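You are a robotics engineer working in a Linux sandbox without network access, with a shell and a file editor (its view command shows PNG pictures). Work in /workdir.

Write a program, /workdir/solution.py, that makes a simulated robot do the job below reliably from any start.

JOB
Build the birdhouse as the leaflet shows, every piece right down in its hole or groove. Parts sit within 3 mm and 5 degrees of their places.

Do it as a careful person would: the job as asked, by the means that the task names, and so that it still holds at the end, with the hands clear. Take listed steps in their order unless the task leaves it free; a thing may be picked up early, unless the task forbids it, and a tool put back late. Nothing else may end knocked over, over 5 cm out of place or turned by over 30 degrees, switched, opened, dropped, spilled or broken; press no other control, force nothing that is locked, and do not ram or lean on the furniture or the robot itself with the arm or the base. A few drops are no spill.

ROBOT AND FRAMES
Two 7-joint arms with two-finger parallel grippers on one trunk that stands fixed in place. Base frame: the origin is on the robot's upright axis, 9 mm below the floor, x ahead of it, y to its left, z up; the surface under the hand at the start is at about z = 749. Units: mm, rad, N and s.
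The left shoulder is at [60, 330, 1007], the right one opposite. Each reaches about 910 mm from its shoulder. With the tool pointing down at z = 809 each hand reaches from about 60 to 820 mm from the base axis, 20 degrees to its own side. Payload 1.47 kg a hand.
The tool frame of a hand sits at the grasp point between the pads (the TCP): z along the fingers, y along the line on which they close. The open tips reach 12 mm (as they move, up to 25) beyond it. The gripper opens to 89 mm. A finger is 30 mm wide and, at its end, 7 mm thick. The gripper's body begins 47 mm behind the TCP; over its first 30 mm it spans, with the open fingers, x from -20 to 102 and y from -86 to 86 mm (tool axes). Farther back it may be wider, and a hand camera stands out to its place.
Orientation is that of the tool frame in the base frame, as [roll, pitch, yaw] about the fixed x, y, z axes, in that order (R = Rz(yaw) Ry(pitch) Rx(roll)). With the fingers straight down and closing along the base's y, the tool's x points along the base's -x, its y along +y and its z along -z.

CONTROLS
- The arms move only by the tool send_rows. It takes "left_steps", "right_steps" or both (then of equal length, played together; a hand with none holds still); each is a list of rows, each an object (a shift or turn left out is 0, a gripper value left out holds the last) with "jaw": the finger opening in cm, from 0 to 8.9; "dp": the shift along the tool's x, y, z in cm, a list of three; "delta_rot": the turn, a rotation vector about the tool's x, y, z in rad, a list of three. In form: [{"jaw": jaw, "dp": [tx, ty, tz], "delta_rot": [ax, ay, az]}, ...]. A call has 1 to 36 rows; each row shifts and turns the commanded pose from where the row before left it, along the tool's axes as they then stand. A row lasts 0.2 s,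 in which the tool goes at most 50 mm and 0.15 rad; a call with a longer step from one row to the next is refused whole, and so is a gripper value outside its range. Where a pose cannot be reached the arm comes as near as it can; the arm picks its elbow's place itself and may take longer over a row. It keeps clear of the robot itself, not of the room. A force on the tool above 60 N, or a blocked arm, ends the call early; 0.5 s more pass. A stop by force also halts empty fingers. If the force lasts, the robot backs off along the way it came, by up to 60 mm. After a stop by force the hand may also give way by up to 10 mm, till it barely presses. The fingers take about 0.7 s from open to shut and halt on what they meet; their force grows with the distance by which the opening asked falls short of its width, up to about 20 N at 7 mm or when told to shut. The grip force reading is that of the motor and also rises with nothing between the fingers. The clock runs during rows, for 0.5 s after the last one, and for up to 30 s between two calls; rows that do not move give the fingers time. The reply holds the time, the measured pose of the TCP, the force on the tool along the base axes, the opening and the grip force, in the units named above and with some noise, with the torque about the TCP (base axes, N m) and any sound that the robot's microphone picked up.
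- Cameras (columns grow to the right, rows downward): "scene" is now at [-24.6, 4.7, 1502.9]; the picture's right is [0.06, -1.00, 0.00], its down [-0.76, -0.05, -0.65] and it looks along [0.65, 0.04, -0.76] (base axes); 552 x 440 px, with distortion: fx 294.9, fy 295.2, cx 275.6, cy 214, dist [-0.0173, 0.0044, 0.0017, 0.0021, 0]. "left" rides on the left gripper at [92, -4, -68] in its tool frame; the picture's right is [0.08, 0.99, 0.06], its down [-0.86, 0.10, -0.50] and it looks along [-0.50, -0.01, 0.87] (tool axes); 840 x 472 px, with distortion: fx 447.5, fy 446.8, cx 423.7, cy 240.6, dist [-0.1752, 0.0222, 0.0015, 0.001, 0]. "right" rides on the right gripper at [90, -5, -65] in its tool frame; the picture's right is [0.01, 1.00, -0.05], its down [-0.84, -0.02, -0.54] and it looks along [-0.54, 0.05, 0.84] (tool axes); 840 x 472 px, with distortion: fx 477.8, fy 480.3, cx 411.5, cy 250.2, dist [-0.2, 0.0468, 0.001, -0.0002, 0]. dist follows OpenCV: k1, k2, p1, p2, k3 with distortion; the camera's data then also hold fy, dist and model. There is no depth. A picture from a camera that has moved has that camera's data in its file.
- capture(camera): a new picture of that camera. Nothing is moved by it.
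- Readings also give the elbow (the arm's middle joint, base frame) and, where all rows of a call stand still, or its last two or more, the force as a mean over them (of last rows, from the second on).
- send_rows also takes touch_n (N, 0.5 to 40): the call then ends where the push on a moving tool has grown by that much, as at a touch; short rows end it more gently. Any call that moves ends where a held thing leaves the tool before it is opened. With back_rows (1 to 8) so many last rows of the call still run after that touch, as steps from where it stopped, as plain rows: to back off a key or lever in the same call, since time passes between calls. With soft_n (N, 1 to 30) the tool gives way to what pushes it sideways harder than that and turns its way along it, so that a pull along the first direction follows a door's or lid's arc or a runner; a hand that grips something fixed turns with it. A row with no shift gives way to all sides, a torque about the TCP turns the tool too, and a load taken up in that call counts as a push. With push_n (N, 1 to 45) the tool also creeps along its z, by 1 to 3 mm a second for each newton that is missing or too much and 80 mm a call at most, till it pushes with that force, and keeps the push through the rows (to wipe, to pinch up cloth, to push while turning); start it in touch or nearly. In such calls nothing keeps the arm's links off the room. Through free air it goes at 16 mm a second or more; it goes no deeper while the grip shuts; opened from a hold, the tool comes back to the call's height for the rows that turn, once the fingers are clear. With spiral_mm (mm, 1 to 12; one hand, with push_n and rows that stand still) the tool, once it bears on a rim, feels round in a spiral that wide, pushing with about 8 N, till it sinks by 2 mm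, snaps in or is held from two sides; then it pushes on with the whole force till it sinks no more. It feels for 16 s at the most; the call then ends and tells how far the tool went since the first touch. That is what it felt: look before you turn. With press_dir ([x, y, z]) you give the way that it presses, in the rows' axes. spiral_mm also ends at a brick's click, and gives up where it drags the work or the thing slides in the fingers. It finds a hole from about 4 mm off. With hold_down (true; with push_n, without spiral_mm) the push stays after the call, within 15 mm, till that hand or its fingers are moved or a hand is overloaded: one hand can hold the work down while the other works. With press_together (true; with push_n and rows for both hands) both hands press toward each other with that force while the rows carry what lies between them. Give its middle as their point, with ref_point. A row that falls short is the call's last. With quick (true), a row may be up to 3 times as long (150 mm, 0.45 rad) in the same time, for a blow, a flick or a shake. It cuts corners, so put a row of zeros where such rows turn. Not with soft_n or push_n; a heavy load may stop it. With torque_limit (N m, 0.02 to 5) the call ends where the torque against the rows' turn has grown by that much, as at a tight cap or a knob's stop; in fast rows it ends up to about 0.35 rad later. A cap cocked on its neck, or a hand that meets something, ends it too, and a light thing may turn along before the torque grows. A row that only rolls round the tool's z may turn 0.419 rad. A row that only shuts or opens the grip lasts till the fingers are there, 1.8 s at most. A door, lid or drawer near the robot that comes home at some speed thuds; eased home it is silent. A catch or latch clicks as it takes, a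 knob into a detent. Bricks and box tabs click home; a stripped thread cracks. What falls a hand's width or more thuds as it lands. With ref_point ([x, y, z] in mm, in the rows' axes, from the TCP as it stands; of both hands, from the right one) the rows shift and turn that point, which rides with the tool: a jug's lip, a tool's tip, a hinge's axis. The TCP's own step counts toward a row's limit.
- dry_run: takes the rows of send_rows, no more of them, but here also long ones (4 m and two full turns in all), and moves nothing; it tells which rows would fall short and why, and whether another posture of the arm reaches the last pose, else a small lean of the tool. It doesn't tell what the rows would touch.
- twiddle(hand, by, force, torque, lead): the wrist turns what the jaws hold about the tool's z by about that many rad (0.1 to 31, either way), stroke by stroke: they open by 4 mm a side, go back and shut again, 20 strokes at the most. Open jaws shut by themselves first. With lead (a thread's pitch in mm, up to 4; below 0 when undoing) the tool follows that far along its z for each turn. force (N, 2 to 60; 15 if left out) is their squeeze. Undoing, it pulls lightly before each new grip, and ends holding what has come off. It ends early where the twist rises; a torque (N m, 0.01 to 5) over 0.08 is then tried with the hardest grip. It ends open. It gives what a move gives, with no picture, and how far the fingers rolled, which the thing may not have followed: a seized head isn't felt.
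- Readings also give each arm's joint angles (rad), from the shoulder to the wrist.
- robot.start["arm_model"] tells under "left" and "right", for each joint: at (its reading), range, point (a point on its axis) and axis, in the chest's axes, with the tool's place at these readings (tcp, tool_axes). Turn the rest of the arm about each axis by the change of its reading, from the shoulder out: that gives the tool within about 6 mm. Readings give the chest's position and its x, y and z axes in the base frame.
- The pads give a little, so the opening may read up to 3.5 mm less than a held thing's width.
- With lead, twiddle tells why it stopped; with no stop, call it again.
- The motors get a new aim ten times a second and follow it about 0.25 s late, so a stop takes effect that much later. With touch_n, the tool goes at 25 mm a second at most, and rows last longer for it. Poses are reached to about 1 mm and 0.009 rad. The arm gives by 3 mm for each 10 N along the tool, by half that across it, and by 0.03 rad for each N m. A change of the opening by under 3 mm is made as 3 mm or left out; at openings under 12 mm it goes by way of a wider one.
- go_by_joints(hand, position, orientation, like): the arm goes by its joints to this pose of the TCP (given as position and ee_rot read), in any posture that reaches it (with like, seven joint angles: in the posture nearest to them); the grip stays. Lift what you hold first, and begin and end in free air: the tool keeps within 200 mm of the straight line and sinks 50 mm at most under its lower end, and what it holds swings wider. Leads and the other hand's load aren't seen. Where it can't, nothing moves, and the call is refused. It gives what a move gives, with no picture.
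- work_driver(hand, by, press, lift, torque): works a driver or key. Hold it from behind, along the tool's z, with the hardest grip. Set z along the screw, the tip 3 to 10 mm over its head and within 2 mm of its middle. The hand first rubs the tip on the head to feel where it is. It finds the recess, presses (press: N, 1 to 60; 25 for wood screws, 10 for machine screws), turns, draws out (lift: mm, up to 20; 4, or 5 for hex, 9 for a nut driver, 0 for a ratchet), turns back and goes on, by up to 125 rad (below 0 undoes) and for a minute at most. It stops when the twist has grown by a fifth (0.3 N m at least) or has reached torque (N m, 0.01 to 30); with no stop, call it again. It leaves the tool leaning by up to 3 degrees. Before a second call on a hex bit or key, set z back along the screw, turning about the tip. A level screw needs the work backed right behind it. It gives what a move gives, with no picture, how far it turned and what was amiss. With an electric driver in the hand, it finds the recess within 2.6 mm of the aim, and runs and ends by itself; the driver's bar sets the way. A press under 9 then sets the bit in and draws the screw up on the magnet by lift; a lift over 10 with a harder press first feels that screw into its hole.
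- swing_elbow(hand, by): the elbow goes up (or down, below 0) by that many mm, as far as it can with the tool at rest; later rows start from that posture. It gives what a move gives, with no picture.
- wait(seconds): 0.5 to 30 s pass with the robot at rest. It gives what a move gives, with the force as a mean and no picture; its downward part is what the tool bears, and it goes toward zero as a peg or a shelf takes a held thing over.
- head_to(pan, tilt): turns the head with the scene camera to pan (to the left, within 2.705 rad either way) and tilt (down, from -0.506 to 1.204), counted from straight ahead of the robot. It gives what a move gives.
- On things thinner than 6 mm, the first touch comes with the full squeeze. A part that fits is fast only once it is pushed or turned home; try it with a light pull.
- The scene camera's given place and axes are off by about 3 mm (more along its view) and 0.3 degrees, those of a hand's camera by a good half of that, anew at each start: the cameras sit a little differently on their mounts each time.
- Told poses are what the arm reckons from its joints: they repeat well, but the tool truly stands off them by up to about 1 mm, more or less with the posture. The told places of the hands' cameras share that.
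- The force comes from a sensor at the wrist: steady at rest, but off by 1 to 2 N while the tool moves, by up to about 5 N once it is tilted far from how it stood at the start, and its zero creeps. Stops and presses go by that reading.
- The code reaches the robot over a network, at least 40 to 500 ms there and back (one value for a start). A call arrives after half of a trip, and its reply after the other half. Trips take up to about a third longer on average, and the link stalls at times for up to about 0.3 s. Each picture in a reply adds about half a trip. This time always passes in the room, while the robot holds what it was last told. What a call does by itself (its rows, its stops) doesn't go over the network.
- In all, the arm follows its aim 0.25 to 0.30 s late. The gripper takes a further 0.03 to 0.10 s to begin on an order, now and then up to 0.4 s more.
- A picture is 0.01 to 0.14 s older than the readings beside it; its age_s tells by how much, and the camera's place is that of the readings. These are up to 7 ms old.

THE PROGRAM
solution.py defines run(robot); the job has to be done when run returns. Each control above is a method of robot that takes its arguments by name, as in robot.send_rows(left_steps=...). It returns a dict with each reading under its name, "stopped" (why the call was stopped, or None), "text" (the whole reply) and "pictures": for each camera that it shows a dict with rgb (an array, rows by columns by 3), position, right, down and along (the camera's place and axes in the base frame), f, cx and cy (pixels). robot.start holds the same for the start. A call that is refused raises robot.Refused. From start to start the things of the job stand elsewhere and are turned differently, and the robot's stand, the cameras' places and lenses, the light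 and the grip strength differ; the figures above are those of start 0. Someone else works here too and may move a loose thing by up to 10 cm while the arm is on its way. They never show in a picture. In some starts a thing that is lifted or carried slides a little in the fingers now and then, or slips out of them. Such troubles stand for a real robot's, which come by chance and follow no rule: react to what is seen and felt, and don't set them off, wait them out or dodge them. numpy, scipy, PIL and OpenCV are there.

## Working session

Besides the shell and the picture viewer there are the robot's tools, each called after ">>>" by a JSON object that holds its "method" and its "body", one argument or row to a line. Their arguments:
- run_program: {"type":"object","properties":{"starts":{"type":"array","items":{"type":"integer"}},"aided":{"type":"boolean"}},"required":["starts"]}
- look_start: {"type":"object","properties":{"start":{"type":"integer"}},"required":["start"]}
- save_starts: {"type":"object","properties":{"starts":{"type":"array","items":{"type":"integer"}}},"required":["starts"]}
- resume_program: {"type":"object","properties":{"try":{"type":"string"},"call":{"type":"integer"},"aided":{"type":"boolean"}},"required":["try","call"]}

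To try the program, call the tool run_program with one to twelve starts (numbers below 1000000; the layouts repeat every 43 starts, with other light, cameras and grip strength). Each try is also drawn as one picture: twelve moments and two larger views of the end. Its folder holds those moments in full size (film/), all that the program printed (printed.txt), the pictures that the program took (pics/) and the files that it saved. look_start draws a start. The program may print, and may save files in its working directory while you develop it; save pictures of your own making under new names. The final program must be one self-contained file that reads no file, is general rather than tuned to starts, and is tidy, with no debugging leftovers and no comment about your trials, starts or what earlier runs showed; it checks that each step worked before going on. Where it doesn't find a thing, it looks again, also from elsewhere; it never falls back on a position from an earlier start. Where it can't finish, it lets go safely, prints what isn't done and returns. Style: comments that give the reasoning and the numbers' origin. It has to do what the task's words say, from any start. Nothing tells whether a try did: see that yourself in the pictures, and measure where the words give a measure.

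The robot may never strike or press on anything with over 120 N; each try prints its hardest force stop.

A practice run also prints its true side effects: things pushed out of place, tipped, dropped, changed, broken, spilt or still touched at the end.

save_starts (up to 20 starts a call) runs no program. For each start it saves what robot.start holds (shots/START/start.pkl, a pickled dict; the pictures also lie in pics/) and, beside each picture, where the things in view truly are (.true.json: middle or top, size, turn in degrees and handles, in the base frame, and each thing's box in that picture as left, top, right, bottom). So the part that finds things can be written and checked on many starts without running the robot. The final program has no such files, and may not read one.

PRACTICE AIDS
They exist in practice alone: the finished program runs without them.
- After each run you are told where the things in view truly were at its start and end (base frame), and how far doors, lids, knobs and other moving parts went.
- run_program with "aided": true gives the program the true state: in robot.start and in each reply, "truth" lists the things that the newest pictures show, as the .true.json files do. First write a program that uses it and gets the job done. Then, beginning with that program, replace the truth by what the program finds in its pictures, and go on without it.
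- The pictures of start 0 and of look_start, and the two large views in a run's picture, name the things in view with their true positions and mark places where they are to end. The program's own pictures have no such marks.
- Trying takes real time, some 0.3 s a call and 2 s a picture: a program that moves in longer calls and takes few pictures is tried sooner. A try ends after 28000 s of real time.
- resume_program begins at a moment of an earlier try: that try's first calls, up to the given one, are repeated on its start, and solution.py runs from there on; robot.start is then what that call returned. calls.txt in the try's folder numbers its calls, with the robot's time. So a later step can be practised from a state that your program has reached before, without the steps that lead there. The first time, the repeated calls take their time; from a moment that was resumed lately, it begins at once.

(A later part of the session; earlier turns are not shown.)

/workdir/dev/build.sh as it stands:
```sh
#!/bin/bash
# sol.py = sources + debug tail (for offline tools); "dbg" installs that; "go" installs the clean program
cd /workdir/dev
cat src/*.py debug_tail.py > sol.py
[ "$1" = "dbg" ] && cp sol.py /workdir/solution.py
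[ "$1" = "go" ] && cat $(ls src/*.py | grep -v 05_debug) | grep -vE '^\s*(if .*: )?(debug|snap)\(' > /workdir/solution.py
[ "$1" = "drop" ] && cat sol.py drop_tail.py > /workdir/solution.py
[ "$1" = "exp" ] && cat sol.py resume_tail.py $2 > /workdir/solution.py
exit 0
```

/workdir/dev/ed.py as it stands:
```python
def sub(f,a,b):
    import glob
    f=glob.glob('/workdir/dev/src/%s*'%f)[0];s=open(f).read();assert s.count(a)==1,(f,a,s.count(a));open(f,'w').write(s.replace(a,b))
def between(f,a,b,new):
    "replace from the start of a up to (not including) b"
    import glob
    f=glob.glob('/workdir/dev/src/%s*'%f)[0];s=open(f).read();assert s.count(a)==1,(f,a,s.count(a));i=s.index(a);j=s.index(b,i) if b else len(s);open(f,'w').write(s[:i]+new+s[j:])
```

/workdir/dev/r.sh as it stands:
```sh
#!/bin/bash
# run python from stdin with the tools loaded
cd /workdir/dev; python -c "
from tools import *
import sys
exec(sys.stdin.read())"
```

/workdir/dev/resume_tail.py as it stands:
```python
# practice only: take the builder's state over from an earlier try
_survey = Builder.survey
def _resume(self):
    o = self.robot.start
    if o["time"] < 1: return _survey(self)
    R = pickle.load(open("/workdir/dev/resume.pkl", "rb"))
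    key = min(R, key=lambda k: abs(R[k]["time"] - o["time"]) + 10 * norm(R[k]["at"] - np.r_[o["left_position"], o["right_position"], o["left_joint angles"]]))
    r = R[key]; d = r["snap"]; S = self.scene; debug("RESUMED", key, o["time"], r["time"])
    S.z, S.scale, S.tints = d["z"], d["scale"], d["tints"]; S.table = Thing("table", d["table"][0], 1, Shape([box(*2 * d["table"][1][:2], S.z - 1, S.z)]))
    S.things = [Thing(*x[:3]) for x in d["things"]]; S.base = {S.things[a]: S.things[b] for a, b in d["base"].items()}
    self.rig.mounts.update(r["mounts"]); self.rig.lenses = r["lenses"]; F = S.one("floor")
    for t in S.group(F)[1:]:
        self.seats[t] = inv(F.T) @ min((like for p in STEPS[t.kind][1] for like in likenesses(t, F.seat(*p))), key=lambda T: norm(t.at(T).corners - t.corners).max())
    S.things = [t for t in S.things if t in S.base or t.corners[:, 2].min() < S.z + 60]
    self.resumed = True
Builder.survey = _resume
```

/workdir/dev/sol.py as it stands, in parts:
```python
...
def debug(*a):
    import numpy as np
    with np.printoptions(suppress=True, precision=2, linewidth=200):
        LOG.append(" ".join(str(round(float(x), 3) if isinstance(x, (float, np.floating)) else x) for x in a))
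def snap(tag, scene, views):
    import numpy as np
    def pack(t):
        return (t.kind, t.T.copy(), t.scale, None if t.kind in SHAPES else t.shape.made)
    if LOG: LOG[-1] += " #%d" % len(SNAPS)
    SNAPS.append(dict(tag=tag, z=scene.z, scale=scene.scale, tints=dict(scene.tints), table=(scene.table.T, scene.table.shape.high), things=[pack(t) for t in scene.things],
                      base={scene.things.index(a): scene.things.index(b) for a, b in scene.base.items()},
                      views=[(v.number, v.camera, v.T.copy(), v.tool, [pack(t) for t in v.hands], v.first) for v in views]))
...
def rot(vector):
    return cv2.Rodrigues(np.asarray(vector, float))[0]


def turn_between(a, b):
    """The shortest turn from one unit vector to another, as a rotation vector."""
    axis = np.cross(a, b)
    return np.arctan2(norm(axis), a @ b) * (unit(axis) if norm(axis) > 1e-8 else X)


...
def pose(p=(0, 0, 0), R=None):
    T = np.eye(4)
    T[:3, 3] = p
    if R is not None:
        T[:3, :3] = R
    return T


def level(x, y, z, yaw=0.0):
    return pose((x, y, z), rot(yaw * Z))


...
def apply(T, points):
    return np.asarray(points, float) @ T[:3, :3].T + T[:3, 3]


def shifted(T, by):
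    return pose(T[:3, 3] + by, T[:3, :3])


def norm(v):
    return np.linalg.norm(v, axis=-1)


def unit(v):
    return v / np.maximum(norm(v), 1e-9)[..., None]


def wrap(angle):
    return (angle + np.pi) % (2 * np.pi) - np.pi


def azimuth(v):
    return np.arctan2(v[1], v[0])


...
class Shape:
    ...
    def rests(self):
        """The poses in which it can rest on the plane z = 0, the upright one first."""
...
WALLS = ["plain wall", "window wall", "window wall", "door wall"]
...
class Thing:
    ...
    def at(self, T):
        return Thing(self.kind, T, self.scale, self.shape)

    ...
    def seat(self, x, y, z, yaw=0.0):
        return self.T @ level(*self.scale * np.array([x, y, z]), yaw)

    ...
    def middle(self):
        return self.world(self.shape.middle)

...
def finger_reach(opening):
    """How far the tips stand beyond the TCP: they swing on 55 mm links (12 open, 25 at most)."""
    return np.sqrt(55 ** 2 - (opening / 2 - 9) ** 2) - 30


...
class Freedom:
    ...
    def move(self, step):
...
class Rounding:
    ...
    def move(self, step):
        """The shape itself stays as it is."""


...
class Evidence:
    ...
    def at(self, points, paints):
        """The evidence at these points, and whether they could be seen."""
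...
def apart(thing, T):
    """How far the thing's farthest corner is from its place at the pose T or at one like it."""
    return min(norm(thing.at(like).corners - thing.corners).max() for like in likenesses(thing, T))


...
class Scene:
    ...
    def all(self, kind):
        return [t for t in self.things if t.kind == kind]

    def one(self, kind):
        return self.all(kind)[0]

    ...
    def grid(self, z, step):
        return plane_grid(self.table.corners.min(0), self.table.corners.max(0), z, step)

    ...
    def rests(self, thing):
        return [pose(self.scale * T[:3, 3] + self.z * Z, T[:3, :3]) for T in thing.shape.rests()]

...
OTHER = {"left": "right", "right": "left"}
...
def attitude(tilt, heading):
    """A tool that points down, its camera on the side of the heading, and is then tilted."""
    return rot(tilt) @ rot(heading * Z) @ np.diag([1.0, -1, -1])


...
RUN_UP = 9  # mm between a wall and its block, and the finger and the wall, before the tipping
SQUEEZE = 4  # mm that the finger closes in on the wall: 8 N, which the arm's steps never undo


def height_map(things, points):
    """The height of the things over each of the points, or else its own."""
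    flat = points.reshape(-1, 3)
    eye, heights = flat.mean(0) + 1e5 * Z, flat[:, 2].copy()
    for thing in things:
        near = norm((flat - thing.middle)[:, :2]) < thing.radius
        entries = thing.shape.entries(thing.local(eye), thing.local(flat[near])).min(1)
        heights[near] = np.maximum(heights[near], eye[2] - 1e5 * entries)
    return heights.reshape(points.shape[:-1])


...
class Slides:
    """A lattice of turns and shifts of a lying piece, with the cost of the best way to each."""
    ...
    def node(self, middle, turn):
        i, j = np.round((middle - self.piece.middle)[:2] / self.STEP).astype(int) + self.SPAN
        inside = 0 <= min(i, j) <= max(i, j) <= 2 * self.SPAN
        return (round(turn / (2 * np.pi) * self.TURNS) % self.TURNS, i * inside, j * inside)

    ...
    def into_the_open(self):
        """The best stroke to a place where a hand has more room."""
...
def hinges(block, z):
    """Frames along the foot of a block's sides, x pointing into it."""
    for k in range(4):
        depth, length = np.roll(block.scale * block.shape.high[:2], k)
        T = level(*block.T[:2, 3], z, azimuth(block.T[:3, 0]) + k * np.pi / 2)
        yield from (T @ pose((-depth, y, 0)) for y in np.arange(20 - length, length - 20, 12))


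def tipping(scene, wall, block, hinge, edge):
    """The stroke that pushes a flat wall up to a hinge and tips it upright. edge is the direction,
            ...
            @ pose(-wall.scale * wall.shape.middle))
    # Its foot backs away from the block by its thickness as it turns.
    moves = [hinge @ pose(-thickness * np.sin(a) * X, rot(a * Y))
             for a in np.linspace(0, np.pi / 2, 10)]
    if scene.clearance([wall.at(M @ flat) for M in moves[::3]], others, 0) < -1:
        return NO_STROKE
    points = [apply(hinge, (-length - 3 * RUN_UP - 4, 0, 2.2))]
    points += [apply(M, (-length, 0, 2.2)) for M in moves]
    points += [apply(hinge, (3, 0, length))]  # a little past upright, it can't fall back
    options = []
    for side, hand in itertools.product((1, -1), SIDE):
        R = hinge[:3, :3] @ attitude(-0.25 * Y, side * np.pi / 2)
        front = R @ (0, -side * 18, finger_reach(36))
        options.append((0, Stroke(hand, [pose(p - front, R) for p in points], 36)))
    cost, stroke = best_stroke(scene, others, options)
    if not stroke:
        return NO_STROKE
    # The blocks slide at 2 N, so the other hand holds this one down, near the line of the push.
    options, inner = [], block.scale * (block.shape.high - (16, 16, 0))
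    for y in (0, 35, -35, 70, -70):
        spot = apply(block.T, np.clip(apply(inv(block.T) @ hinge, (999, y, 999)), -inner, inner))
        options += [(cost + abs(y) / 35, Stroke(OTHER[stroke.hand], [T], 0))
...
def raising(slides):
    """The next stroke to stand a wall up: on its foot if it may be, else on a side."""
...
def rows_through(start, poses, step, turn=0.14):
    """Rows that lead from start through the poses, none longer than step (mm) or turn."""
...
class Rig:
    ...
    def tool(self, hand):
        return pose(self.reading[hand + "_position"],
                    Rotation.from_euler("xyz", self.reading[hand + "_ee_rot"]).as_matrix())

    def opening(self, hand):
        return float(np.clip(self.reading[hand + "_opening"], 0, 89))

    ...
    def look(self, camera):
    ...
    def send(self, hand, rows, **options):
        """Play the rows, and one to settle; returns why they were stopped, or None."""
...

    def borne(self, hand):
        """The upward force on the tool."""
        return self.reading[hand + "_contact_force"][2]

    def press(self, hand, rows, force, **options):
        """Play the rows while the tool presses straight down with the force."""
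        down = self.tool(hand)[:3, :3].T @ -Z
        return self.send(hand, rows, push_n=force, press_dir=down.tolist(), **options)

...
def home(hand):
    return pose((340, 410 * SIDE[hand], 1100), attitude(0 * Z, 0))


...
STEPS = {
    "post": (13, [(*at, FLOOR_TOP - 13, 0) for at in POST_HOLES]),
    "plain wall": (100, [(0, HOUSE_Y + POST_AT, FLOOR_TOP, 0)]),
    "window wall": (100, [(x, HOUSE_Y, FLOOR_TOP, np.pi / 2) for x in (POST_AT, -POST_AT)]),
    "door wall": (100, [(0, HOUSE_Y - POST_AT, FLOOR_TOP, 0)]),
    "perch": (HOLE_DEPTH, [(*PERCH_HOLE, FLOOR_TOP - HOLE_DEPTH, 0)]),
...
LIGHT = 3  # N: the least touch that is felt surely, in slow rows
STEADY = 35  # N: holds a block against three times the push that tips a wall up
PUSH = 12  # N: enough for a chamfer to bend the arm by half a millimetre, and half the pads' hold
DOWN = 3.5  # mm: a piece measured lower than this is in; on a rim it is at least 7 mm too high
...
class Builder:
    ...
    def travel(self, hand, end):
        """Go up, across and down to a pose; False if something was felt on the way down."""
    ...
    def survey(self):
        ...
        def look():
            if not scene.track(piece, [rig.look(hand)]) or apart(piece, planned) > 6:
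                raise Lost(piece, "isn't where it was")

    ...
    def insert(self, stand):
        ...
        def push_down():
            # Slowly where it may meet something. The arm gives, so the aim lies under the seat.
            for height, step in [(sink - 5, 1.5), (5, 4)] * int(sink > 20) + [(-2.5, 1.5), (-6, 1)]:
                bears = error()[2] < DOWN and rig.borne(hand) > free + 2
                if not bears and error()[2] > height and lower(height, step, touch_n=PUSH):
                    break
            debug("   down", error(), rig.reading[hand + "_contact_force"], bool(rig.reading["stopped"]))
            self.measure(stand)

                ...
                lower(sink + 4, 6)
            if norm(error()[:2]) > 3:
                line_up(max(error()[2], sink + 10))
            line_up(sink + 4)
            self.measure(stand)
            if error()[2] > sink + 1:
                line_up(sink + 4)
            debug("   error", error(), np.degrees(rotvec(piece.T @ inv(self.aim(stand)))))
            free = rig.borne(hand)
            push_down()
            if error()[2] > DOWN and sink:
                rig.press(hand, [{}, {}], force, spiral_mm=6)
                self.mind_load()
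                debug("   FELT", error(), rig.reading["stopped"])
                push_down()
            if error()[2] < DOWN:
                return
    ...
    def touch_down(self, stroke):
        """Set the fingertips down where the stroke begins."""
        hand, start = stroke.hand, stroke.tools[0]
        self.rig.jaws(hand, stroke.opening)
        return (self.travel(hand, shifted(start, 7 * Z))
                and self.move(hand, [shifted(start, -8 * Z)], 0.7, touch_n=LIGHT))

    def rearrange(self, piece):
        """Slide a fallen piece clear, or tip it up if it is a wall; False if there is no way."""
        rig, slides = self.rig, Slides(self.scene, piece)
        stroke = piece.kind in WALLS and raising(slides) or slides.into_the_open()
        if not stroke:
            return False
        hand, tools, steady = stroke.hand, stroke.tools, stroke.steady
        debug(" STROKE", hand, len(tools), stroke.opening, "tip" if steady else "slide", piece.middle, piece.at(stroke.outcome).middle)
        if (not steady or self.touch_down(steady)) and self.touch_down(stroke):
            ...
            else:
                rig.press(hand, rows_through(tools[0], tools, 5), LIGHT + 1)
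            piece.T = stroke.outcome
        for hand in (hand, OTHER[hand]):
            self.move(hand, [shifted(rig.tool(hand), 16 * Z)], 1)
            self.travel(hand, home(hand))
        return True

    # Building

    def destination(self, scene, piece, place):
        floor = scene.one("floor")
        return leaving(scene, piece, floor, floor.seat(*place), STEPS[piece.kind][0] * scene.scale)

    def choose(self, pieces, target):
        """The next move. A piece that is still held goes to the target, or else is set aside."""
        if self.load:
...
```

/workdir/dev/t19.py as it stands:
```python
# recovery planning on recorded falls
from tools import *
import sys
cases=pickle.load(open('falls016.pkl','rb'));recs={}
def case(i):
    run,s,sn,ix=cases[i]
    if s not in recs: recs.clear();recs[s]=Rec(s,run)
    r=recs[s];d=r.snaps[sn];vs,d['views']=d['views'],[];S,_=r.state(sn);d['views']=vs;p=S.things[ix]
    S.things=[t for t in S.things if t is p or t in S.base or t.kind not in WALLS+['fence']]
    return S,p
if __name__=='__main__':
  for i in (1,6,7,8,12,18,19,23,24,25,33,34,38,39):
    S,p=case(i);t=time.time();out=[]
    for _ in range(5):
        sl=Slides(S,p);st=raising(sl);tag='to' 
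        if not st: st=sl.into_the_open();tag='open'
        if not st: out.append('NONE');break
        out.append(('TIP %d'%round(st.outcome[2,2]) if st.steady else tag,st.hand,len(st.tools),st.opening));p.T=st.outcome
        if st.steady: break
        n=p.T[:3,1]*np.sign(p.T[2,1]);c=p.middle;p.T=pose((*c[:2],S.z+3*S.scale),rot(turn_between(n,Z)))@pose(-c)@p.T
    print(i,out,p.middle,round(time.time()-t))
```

View /workdir/dev/a.png

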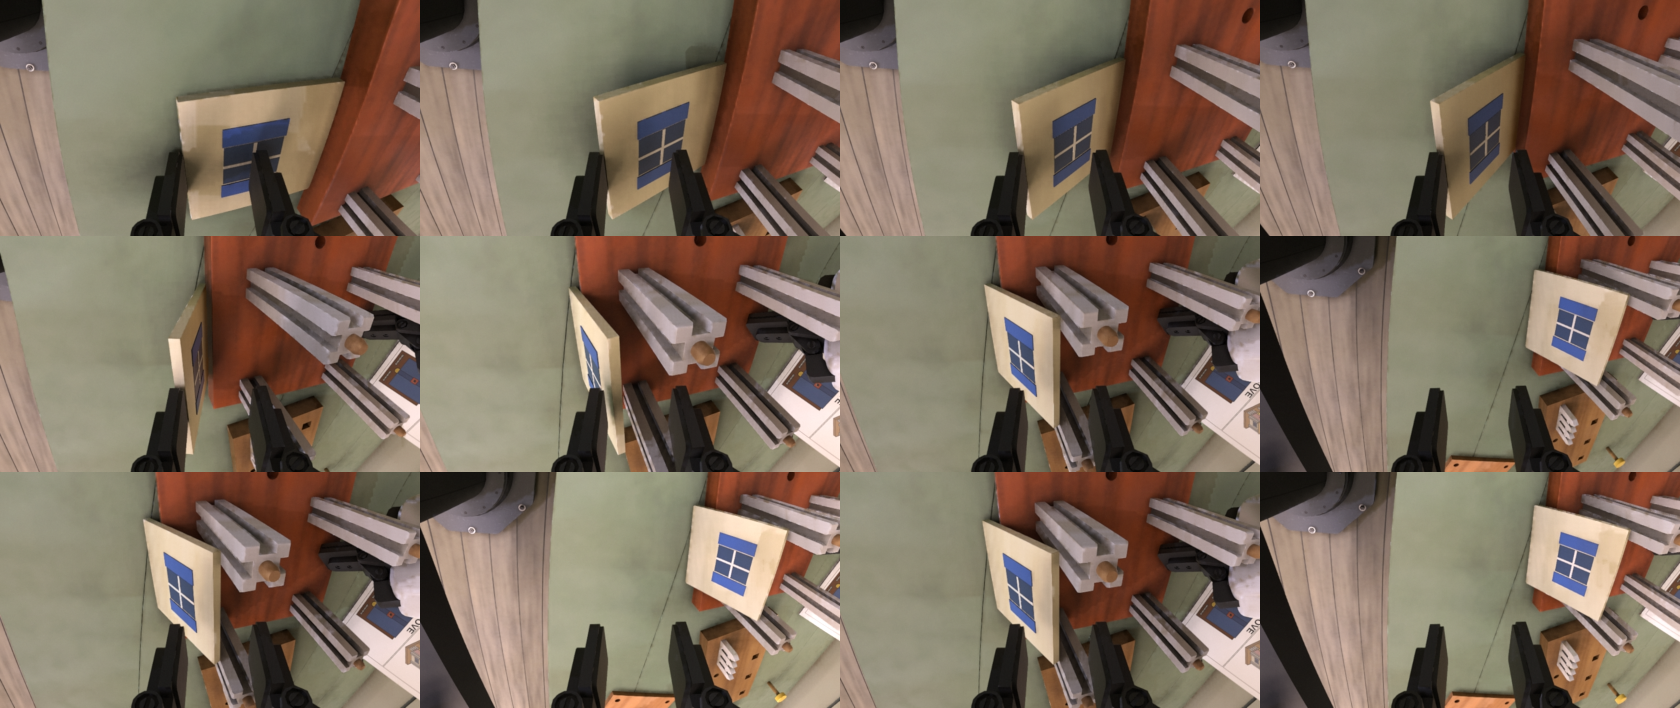

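```bash
cd /workdir/dev; python - <<'E'
from ed import *
between('80','    def rearrange(self, piece):','    # Building','''    def tip_up(self, stroke):
        """Push a flat wall up to its block, and lead its far edge upward under a steady push."""
        rig, hand, other = self.rig, stroke.hand, self.rig.tool(stroke.steady.hand)
        # The arm gives twice as much along the tool as across it; so this presses straight down.
        self.move(OTHER[hand], [shifted(other, -5 * (Z + other[2, 2] * other[:3, 2]))], 2)
        clear = rig.tool(hand)[2, 3] + 1 - stroke.tools[0][2, 3]
        start, flush, *arc = (shifted(T, clear * Z) for T in stroke.tools)
        foot = np.r_[arc[-1][:2, 3], flush[2, 3]]
        self.move(hand, [shifted(start, 8 * Z)], 5)
        free, aim, squeeze = rig.force(hand), flush, 1
        self.move(hand, [start, flush], 4)
        for T in [flush] * 4 + arc:
            inward = unit(foot - T[:3, 3])
            last, aim = aim, shifted(T, squeeze * inward)
            if rig.send(hand, rows_through(last, [aim], 6)):
                break
            push = (free - rig.force(hand)) @ inward
            debug("   tipped", squeeze, push)
            squeeze = min(squeeze + np.clip(0.4 * (SQUEEZE - push), -1, 1), 6)

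    def rearrange(self, piece):
        """Slide a fallen piece clear, or tip it up if it is a wall; False if there is no way."""
        rig, slides = self.rig, Slides(self.scene, piece)
        stroke = piece.kind in WALLS and raising(slides) or slides.into_the_open()
        if not stroke:
            return False
        hand, tools, steady = stroke.hand, stroke.tools, stroke.steady
        debug(" STROKE", hand, len(tools), stroke.opening, "tip" if steady else "slide", piece.middle, piece.at(stroke.outcome).middle)
        if (not steady or self.touch_down(steady)) and self.touch_down(stroke):
            debug("   touched", rig.tool(hand)[:3, 3] - tools[0][:3, 3])
            if steady:
                self.tip_up(stroke)
            else:
                rig.press(hand, rows_through(tools[0], tools, 5), SQUEEZE)
            piece.T = stroke.outcome
        for hand in (hand, OTHER[hand]):
            self.move(hand, [shifted(rig.tool(hand), 16 * Z)], 1)
            self.travel(hand, home(hand))
        return True

''')
between('80','STEADY = 35','PUSH = 12','SQUEEZE = 4  # N: the least push on a fallen piece that the arm\'s 1 mm steps never undo\n')
between('65','SQUEEZE = 4','\n\ndef height_map','')
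between('70','    def borne(','    def press(','''    def force(self, hand):
        return np.array(self.reading[hand + "_contact_force"])

''')
sub('80','rig.borne(hand) > free','rig.force(hand)[2] > free')
sub('80','free = rig.borne(hand)','free = rig.force(hand)[2]')
sub('65','''[apply(hinge, (3, 0, length))]  # a little past upright, it can't fall back''','''[apply(hinge, (-1.5, 0, length))]  # 2 mm on, as the edge creeps under the finger''')
E
./build.sh; cat t18.py | head -40; cat > t21.py <<'E'
# whole recovery planning on recorded falls, with ideal outcomes
from t19 import *
def plan_for(S,p):
    B=Builder.__new__(Builder);B.scene=S;B.load=None;B.failures=Counter()
    F=S.one('floor')
    place=[pl for pl in STEPS[p.kind][1] if all(apart(t,F.seat(*pl))>10 for t in S.all(p.kind) if t is not p)][0]
    return B.choose([p],B.destination(S,p,place))
if __name__=='__main__':
  for i in map(int,sys.argv[1:]):
    S,p=case(i);t=time.time();out=[];m0=p.middle;T0=p.T
    for _ in range(6):
        pl=plan_for(S,p)
        if pl.target: out.append('PLAN %.1f %s %s'%(pl.cost,pl.grip.style[::2],pl.target.base.kind));break
        sl=Slides(S,p);st=p.kind in WALLS and raising(sl);tag='to' 
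        if not st: st=sl.into_the_open();tag='open'
        if not st: out.append('NONE');break
        out.append(('TIP %d'%round(st.outcome[2,2]) if st.steady else tag,st.hand[0],len(st.tools),st.opening));p.T=st.outcome
        if not st.steady:
            r=max(S.rests(p)+[r@level(0,0,0,k*2*np.pi/p.shape.turns) for r in S.rests(p) for k in range(p.shape.turns)],key=lambda r:r[2,:3]@p.T[2,:3]);c=p.middle
            p.T=pose((*c[:2],p.at(r).middle[2]),rot(turn_between(p.T[:3,:3]@r[2,:3],Z)))@pose(-c)@p.T
    print(i,p.kind,m0-S.z*Z,T0[2,:3],out,round(time.time()-t),flush=True)
E
(python t21.py $(seq 0 23) > /tmp/a.txt 2>&1 &  python t21.py $(seq 24 47) > /tmp/b.txt 2>&1; wait); cat /tmp/a.txt /tmp/b.txt
```

```text
# list the falls of a run: how the piece landed, what was found
from tools import *
import sys
run=sys.argv[1];cases=[];ims={}
for d in sorted(glob.glob(f'/workdir/runs/{run}_start*/rec.pkl')):
    s=int(d.split('start')[1].split('/')[0]);r=Rec(s,run)
    for n,l in enumerate(r.log):
        if 'slipped out' not in l: continue
        kind=l.split('the ')[1].split(' slipped')[0]
        m=n+1
        while m<len(r.log) and not any(w in r.log[m] for w in (' plan','SKIP','GAVE','check')): m+=1
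        fs=[x for x in r.log[n:m] if 'refound '+kind in x and 'free' in x]
        if not fs: continue
        sn=int(fs[-1].split('#')[1]);S,V=r.state(sn)
        placed=[t for t in S.all(kind) if S.base.get(t) is S.one('floor')]
        first=[x for x in r.log[n:m] if '#' in x][0];S0,_=r.state(int(first.split('#')[1]))
        ix=max((i for i,t in enumerate(S0.things) if t.kind==kind),key=lambda i:S0.things[i].middle[2]);p=S.things[ix]
        tr=[t for name,k,o,ll in r.calls if n<ll<=m and name=='capture' for t in o.get('truth',[]) if KIND.get(t['name'])==kind]
        t=min(tr,key=lambda t:norm(np.array(t['centre'])-p.middle)) if tr else None
        print(len(cases),s,kind,'#%d'%sn,len(fs),'true',t and (t['centre'][:2],round(t['centre'][2]-S.z),t['tilt']),'err',t and round(norm(np.array(t['centre'])-p.middle)),'tilt %.0f'%np.degrees(tilt_of(p.T)),r.log[m].strip()[:28])
        cases.append((run,s,sn,ix))
        c=np.array(t['centre']) if t else p.middle
        v=min((v for v in V),key=lambda v:norm(v.project(c)[0]-v.centre)+300*(1+v.T[2,2])+500*(v.camera=='scene'))
        im=overlay(v,[p],S.things,zoom=280,crop=[Thing("ceiling",pose(c),1.7)],pad=5);cv2.putText(im,str(len(cases)-1),(2,18),0,.6,(255,255,0),2);ims.setdefault('wall' in kind,[]).append(im)
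pickle.dump(cases,open(f'falls{run}.pkl','wb'))
grid(ims.get(sys.argv[2]=="w",[]) if len(sys.argv)>2 else ims.get(True,[])+ims.get(False,[]),7)
0 plain wall [606.92 161.24 211.5 ] [-0. -0.  1.] ["PLAN 0.2 ('left', 0) floor"] 0
1 window wall [409.66 100.54  14.59] [-0.23  0.97 -0.01] [('to', 'r', 19, 50), ('TIP 1', 'r', 12, 36), "PLAN 0.5 ('left', 0) floor"] 11
2 window wall [648.43 206.94 320.35] [ 0.   -0.01  1.  ] ["PLAN 1.2 ('left', 0.3) floor"] 0
3 door wall [676.11 344.54 160.14] [0. 0. 1.] ["PLAN 0.8 ('left', 0) floor"] 0
4 perch [556.25  74.83  48.62] [-0.    0.01 -1.  ] [('open', 'l', 10, 0), ('open', 'l', 10, 0), ('open', 'l', 3, 0), ('open', 'l', 3, 0), ('open', 'l', 3, 0), ('open', 'l', 3, 0)] 34
5 fence [ 536.18 -354.08    4.35] [ 0.  1. -0.] ["PLAN 21.7 ('right', -1.57) table"] 15
6 plain wall [ 560.63 -200.93   26.04] [0.   1.   0.01] [('to', 'r', 15, 50), ('open', 'r', 30, 50), ('open', 'r', 5, 50), ('open', 'r', 4, 50), ('open', 'r', 4, 50), ('open', 'r', 4, 50)] 66
7 window wall [ 433.03 -248.97    3.67] [0.01 1.   0.01] [('to', 'r', 20, 50), ('TIP 1', 'r', 12, 36), "PLAN 0.3 ('right', 0) floor"] 23
8 window wall [ 552.26 -231.81   31.  ] [-0.    1.    0.01] [('to', 'r', 14, 50), ('to', 'r', 15, 50), ('TIP 1', 'r', 12, 36), "PLAN 0.3 ('right', 0) floor"] 16
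9 perch [ 298.34 -102.35  191.  ] [-0.13 -0.89  0.44] ["PLAN 0.9 ('right', 0.15) floor"] 1
10 fence [553.79 251.27  28.77] [ 1. -0.  0.] ["PLAN 6.8 ('left', 1.05) table"] 7
11 fence [563.23 266.07  14.84] [0.01 0.87 0.5 ] ["PLAN 4.8 ('left', 0.65) floor"] 3
12 plain wall [ 334.34 -180.71    4.18] [-0.  1. -0.] [('to', 'r', 3, 50), ('to', 'r', 12, 50), ('TIP -1', 'r', 12, 36), ('to', 'r', 7, 50), ('to', 'r', 3, 50), ('to', 'r', 3, 50)] 41
13 window wall [ 593.99 -326.14  161.96] [ 0.01 -0.    1.  ] ["PLAN 0.1 ('right', 0) floor"] 0
14 door wall [ 613.77 -278.4    70.96] [-1. -0. -0.] ["PLAN 3.5 ('right', -0.5) floor"] 1
15 perch [720.6   -8.35  29.39] [-0. -0.  1.] ["PLAN 0.8 ('left', 0.3) floor"] 1
16 fence [517.94  81.41   5.72] [0.01 1.   0.01] ["PLAN 14.8 ('left', -1.57) table"] 15
17 plain wall [728.34 388.89 200.04] [-0. -0.  1.] ["PLAN 2.2 ('left', 0.3) floor"] 0
18 window wall [679.21 146.76  43.36] [-0.    0.9   0.43] ['NONE'] 18
19 window wall [765.72 280.2   23.44] [-0.06  0.92 -0.38] [('open', 'l', 29, 50), ('open', 'l', 9, 50), ('open', 'l', 4, 50), ('open', 'l', 4, 50), ('open', 'l', 4, 50), ('open', 'l', 4, 50)] 22
20 door wall [658.51 253.41 199.43] [-0.  0.  1.] ["PLAN 1.2 ('left', 0) floor"] 0
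21 perch [673.2  -47.19  10.98] [0.85 0.49 0.2 ] [('open', 'r', 20, 0), "PLAN 4.8 ('right', -0.65) floor"] 19
22 fence [ 699.31 -276.11   27.12] [-0.    1.    0.01] ["PLAN 11.3 ('right', 1.57) table"] 10
23 plain wall [442.29 523.33   3.54] [-0.01  1.   -0.01] [('to', 'l', 20, 50), ('TIP -1', 'l', 12, 36), ('to', 'l', 8, 50), ('to', 'l', 37, 50), ('to', 'l', 37, 50), ('to', 'l', 37, 50)] 26
24 window wall [670.9  252.77  30.66] [-0.58  0.82  0.01] [('open', 'l', 59, 0), ('to', 'l', 18, 50), ('TIP 1', 'l', 12, 36), "PLAN 0.0 ('left', 0) floor"] 14
25 window wall [596.79 292.88  23.83] [-0.11  0.95 -0.29] [('open', 'l', 27, 0), ('open', 'l', 6, 50), ('open', 'l', 4, 50), ('open', 'l', 4, 50), ('open', 'l', 4, 50), ('open', 'l', 4, 50)] 15
26 door wall [601.1  389.08 214.09] [-0.  0.  1.] ["PLAN 0.8 ('left', 0) floor"] 0
27 perch [511.08  87.77  51.27] [0.01 0.   1.  ] ["PLAN 0.9 ('left', 0.15) floor"] 2
28 fence [542.57 -33.91  51.24] [0.01 0.02 1.  ] ["PLAN 2.8 ('right', 0.3) floor"] 3
29 fence [558.82 -83.59  28.44] [-0.    1.    0.02] ["PLAN 5.7 ('right', -0.8) floor"] 4
30 post [422.4   64.31  34.35] [ 0.01  1.   -0.  ] ["PLAN 5.4 ('left', 1.05) floor"] 1
31 plain wall [ 380.43 -250.85   54.57] [-0.  0.  1.] ["PLAN 0.0 ('right', 0) floor"] 0
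32 window wall [431.49  49.41  70.23] [ 0.   -0.26  0.97] ["PLAN 3.1 ('left', 0) floor"] 3
33 window wall [ 446.51 -238.11   24.  ] [-0.05  0.98 -0.18] [('to', 'r', 27, 50), ('to', 'r', 3, 50), ('TIP 1', 'r', 12, 36), "PLAN 0.0 ('right', 0) floor"] 12
34 door wall [567.3  -10.46  16.99] [ 0.08  0.98 -0.2 ] [('to', 'r', 4, 50), ('to', 'r', 19, 50), ('TIP 1', 'r', 12, 36), "PLAN 0.8 ('left', 0) floor"] 43
35 perch [ 649.77 -476.99   28.72] [ 0. -0.  1.] ["PLAN 0.7 ('right', -0.15) floor"] 1
36 fence [667.93 226.2   50.48] [-0.   -0.01  1.  ] ["PLAN 1.9 ('left', 0) floor"] 2
37 fence [552.77 -88.17   3.96] [-0.01  1.    0.01] ["PLAN 11.7 ('right', 1.57) table"] 16
38 plain wall [764.64   4.19   1.99] [ 0.    1.   -0.01] [('open', 'r', 9, 50), ('open', 'r', 4, 50), ('open', 'r', 4, 50), ('open', 'r', 4, 50), ('open', 'r', 4, 50), ('open', 'r', 4, 50)] 10
39 window wall [648.34  97.87   2.25] [0.   1.   0.01] [('open', 'l', 7, 50), ('open', 'l', 4, 50), ('open', 'l', 4, 50), ('open', 'l', 4, 50), ('open', 'l', 4, 50), ('open', 'l', 4, 50)] 38
40 window wall [667.97  75.84 211.02] [0.   0.01 1.  ] ["PLAN 0.9 ('left', 0.3) floor"] 0
41 door wall [761.8  247.88 210.27] [-0.  0.  1.] ["PLAN 3.5 ('left', 0.65) floor"] 0
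42 perch [ 769.15 -108.5     9.41] [0.85 0.48 0.2 ] ["PLAN 11.2 ('right', -1.3) table"] 13
43 fence [ 674.61 -178.47   24.74] [0.01 1.   0.05] [('open', 'r', 25, 50), "PLAN 6.8 ('right', 1.05) floor"] 9
44 fence [ 595.67 -208.75    3.09] [0.01 1.01 0.02] ["PLAN 13.5 ('right', -1.9) table"] 19
45 post [720.93 -82.67  20.31] [-0.99 -0.01 -0.17] ["PLAN 13.5 ('right', -1.9) table"] 5
46 post [ 562.62 -471.43   12.23] [ 0.    1.   -0.01] [('open', 'r', 6, 50), "PLAN 5.6 ('right', 1.05) floor"] 3
Traceback (most recent call last):
  File "/workdir/dev/t21.py", line 10, in <module>
    S,p=case(i);t=time.time();out=[];m0=p.middle;T0=p.T
        ~~~~^^^
  File "/workdir/dev/t19.py", line 6, in case
    run,s,sn,ix=cases[i]
                ~~~~~^^^
IndexError: list index out of range
```

```bash
cd /workdir/dev; cat >> t19.py <<'E'
def topview(S,p,extra=()):
    im=np.full((420,620,3),255,np.uint8);px=lambda P:np.c_[310-P[:,1]/2,500-P[:,0]/2].astype(np.int32)
    cv2.polylines(im,[cv2.convexHull(px(S.table.corners))],True,(0,150,0))
    for t in sorted(S.things,key=lambda t:t is p):
        cv2.polylines(im,[cv2.convexHull(px(t.corners))],True,(255,0,0) if t is p else (0,0,0))
        if t not in S.base: cv2.putText(im,t.kind[:9],tuple(px(t.middle[None])[0]-(20,0)),0,.35,(0,0,200))
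    for T in extra: cv2.polylines(im,[cv2.convexHull(px(p.at(T).corners))],True,(255,0,255))
    return im
E
cat > /tmp/x.py <<'E'
from t19 import *
ims=[]
for i in (6,18,19,25,38,39):
    S,p=case(i);st=Slides(S,p).into_the_open();im=topview(S,p,[st.outcome] if st else []);cv2.putText(im,str(i),(5,20),0,.7,(0,0,0));ims.append(im)
grid(ims,3)
E
PYTHONPATH=. python /tmp/x.py
```

```text
Traceback (most recent call last):
  File "/tmp/x.py", line 1, in <module>
    from t19 import *
  File "/workdir/dev/t19.py", line 2, in <module>
    from tools import *
  File "/workdir/dev/tools.py", line 3, in <module>
    from common import *
  File "/workdir/dev/common.py", line 1, in <module>
    import json,pickle,glob,numpy as np,cv2
ModuleNotFoundError: No module named 'cv2'
```

View /workdir/dev/a.png

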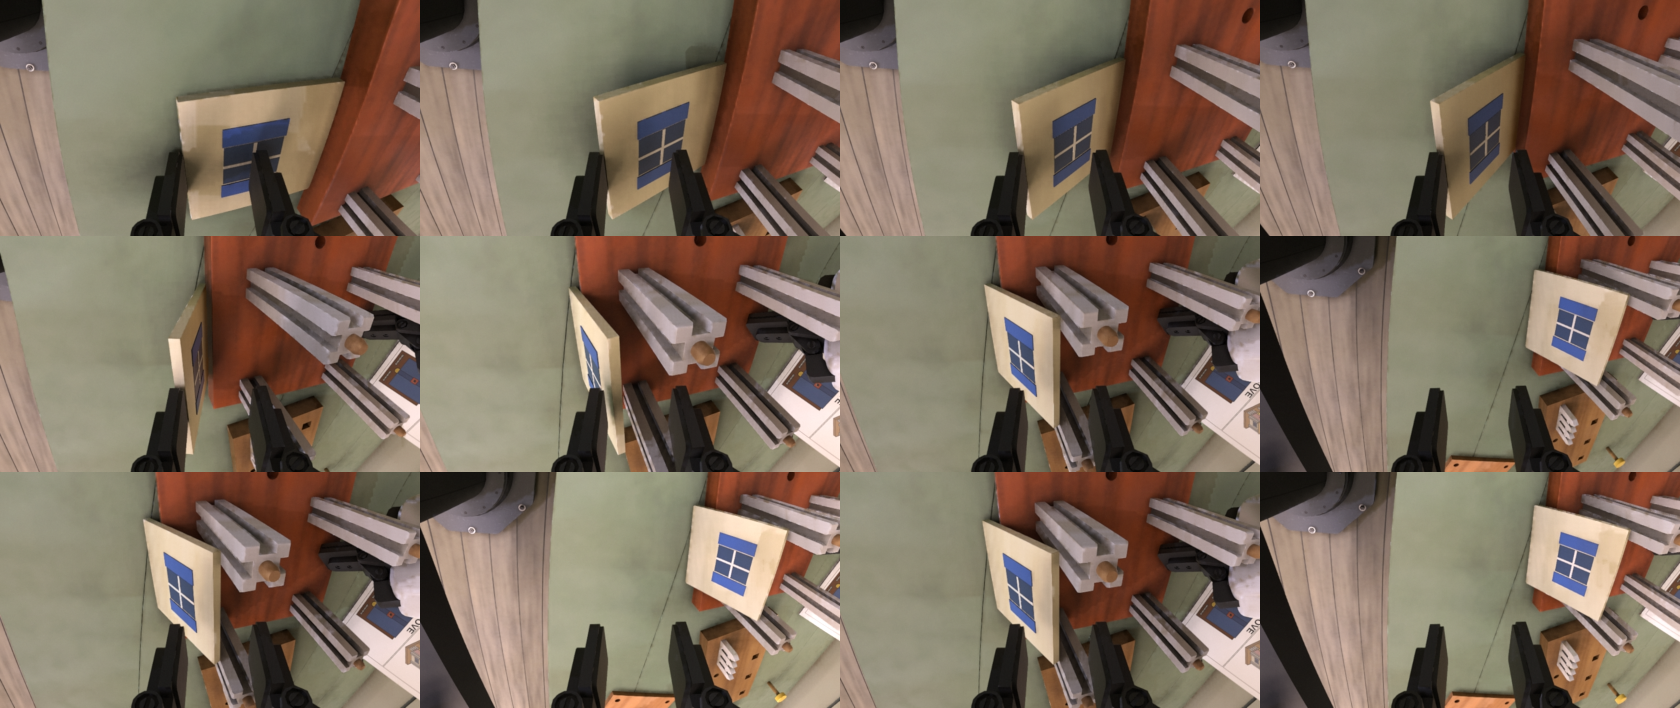

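```bash
cd /workdir/dev; ./r.sh < /tmp/x.py
```

```text
(no output)
```

View /workdir/dev/a.png

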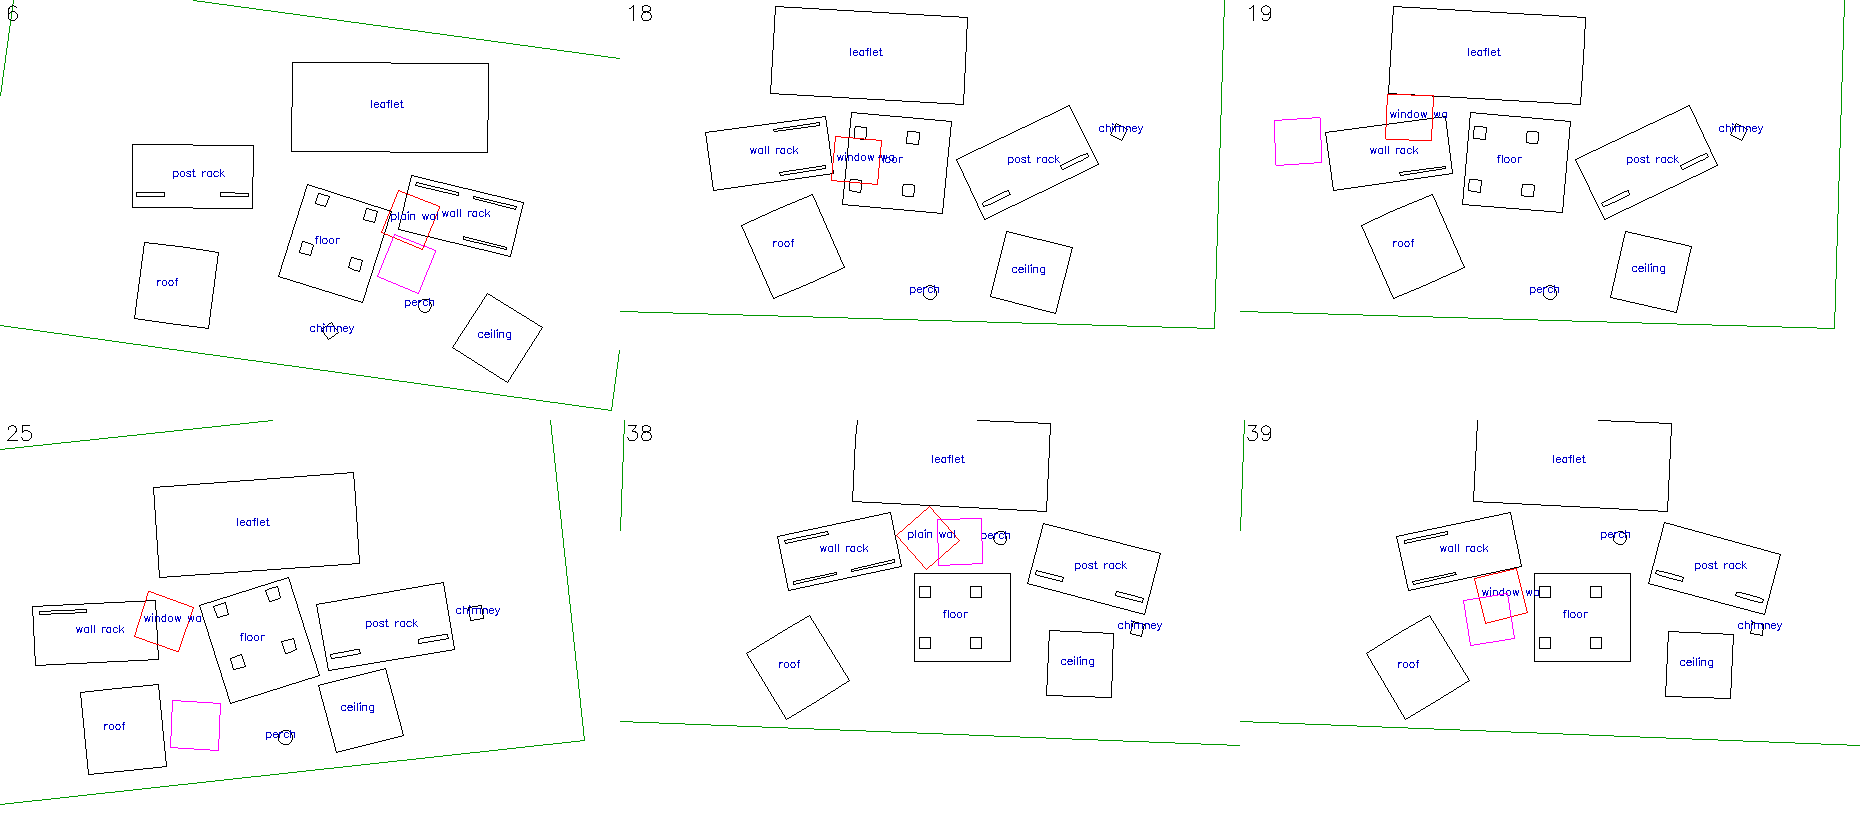

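```bash
cd /workdir/dev; ./r.sh <<'E'
from t19 import *
import sol
calls=[]
_b=sol.best_stroke
def b(scene,things,options):
    r=_b(scene,things,options);calls.append(r[0]);return r
sol.best_stroke=b
for i in (6,25,39):
    S,p=case(i)
    for _ in range(2):
        p.T=Slides(S,p).into_the_open().outcome
        n=p.T[:3,1]*np.sign(p.T[2,1]);c=p.middle;p.T=pose((*c[:2],S.z+3*S.scale),rot(turn_between(n,Z)))@pose(-c)@p.T
    sl=Slides(S,p);print(i,p.middle)
    for block in map(S.one,("floor","wall rack")):
        out=''
        for hinge in hinges(block,S.z):
            middle = apply(hinge, -(p.scale * p.shape.middle[2] + RUN_UP) * X + 3 * Z)
            c=min(sl.costs[sl.node(middle,wrap(azimuth(hinge[:3, 0]) - azimuth(p.T[:3, :3] @ e)))] for e in (-Z,X,-X))
            calls.clear();r=tipping(S,p,block,hinge,-Z)
            ch='w' if not calls else 't' if len(calls)==1 else 'h' if r[0]==np.inf else 'o'
            out+=ch.upper() if c<np.inf else ch
        print('  ',block.kind,out)
E
```

```text
6 [ 320.63 -152.93  744.7 ]
   floor TOTTTWWWWWWWtWWWWWWWHOOHOwwwwWTTTTTTTTwwwwwwwwtttw
   wall rack ttoootwwwwwwwwwwwwwwhhwwwwwwWWwWWHHHTTTTTHHH
25 [348.79 188.88 750.79]
   floor TTTTTTTTTTwwwwwwwWWWWWWWWWHwwwwwwwwwwwwwwwwwwwwwwwwwww
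   wall rack wWwwwwwttttttttttttttttwwooooootwwwwwwwwwwwwwwwwhh
39 [576.34 113.87 739.13]
   floor HHTTTTTHHHHTTwwwwwwwwwwwwttttttttwwwwwTTTTTTTTTTWw
   wall rack wttttttttttttttwwwwwwwoooooowwTTHHHHTHHWwwww
```

```bash
cd /workdir/dev; python - <<'E'
from ed import *
sub('65','attitude(-0.25 * Y','attitude(-0.3 * Y')
sub('65','(0, -side * 18, finger_reach(36))','(0, -side * 10, finger_reach(20))')
sub('65','for p in points], 36)','for p in points], 20)')
E
cat > e5.py <<'E'
def _b(self):
    self.survey()
    rig, scene = self.rig, self.scene
    piece = [t for t in scene.all("window wall") if t not in scene.base][0]
    stroke = raising(Slides(scene, piece))
    hand, tools, steady = stroke.hand, stroke.tools, stroke.steady
    self.touch_down(stroke)
    dz = rig.tool(hand)[2, 3] - tools[0][2, 3] + 1.0
    tools = [shifted(T, dz * Z) for T in tools]
    self.move(hand, [shifted(tools[0], 8 * Z)], 5)
    foot = tools[-2][:3, 3] * (1, 1, 0) + tools[1][2, 3] * Z
    ahead = unit(tools[1][:3, 3] - tools[0][:3, 3]); off = 0 * Z
    for trial, (want, most) in enumerate(((4, 1.2), (5, 1.8))):
        at = rig.tool(hand); zero = np.array(rig.reading[hand + "_contact_force"])
        off = (off @ ahead - 3 * trial) * ahead
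        rig.send(hand, rows_through(at, [tools[0], shifted(tools[1], off)], 4)); at = shifted(tools[1], off)
        for i, T in enumerate([tools[1]] * 3 + tools[1:]):
            way = unit(foot - T[:3, 3])
            to = shifted(T, off)
            rig.send(hand, rows_through(at, [to], 6)); at = to
            F = np.array(rig.reading[hand + "_contact_force"]) - zero
            debug("   tipped", i - 3, off, F, rig.opening(hand), rig.tool(hand)[:3, 3] - T[:3, 3], rig.reading["stopped"])
            off = off + way * np.clip(0.5 * (want + F @ way), -1, most) * (i < 5 or norm(F) > 0.5)
            if i - 3 in (4, 10): snap("tip", scene, [rig.look(hand)])
        self.move(hand, [shifted(rig.tool(hand), 15 * Z)], 1)
        self.move(hand, [shifted(tools[0], 115 * Z)], 20)
        snap("tip", scene, [rig.look(hand)])
        self.move(hand, [shifted(tools[0], 8 * Z)], 20)
Builder.build = _b
Builder.withdraw = lambda self: None
E
./build.sh exp e5.py
```

```text
(no output)
```

>>> {"method": "resume_program", "body": {
  "try": "026_start21",
  "call": 431,
  "aided": true
}}

```text
start 21: the program ran to its end; ended at 970 s after 48 calls; force stops 0; side effects: house wall was dropped, not set down; picture: runs/031_start21/film.png
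truly, at the start (base frame, mm): birdhouse floor middle [559.0, 13.0, 761.0], turned -172.0 degrees; grooved corner post middle [626.0, -154.0, 819.0], turned 104.0 degrees; grooved corner post middle [642.0, -215.0, 819.0], turned 104.0 degrees; grooved corner post middle [658.0, -277.0, 819.0], turned 104.0 degrees; grooved corner post middle [674.0, -339.0, 819.0], turned 104.0 degrees; pink door wall middle [676.0, 345.0, 807.0], turned 63.0 degrees; cream window wall middle [753.0, 305.0, 807.0], turned -117.0 degrees; green plain wall middle [619.0, 236.0, 807.0], turned -117.0 degrees; cream window wall middle [696.0, 196.0, 807.0], turned 63.0 degrees; picket fence middle [549.0, -183.0, 785.0], turned 104.0 degrees; picket fence middle [593.0, -351.0, 785.0], turned 104.0 degrees; yellow perch middle [801.0, -375.0, 777.0], turned 111.0 degrees; pine ceiling board middle [425.0, -352.0, 766.0], turned 69.0 degrees; blue roof middle [489.0, 253.0, 792.0], turned 57.0 degrees; red chimney middle [691.0, -436.0, 772.0], turned 96.0 degrees; post block middle [608.0, -257.0, 762.0], turned -76.0 degrees
truly, at the end (base frame, mm): birdhouse floor middle [568.0, 15.0, 761.0], turned -172.0 degrees; grooved corner post middle [617.0, 51.0, 817.0], turned 98.0 degrees; grooved corner post middle [511.0, 35.0, 817.0], turned -172.0 degrees; grooved corner post middle [631.0, -54.0, 817.0], turned -172.0 degrees; grooved corner post middle [526.0, -69.0, 817.0], turned -172.0 degrees; pink door wall middle [676.0, 345.0, 807.0], turned 63.0 degrees; cream window wall middle [454.0, -20.0, 767.0], turned 110.0 degrees; green plain wall middle [615.0, 237.0, 807.0], turned -117.0 degrees; cream window wall middle [696.0, 196.0, 807.0], turned 63.0 degrees; picket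 fence middle [549.0, -183.0, 785.0], turned 105.0 degrees; yellow perch middle [801.0, -375.0, 777.0], turned 111.0 degrees; pine ceiling board middle [425.0, -352.0, 766.0], turned 69.0 degrees; blue roof middle [489.0, 253.0, 792.0], turned 57.0 degrees; red chimney middle [691.0, -436.0, 772.0], turned 96.0 degrees; post block middle [608.0, -257.0, 762.0], turned -75.0 degrees
The birdhouse is built.
cpu 5 pics 6 calls 48
```

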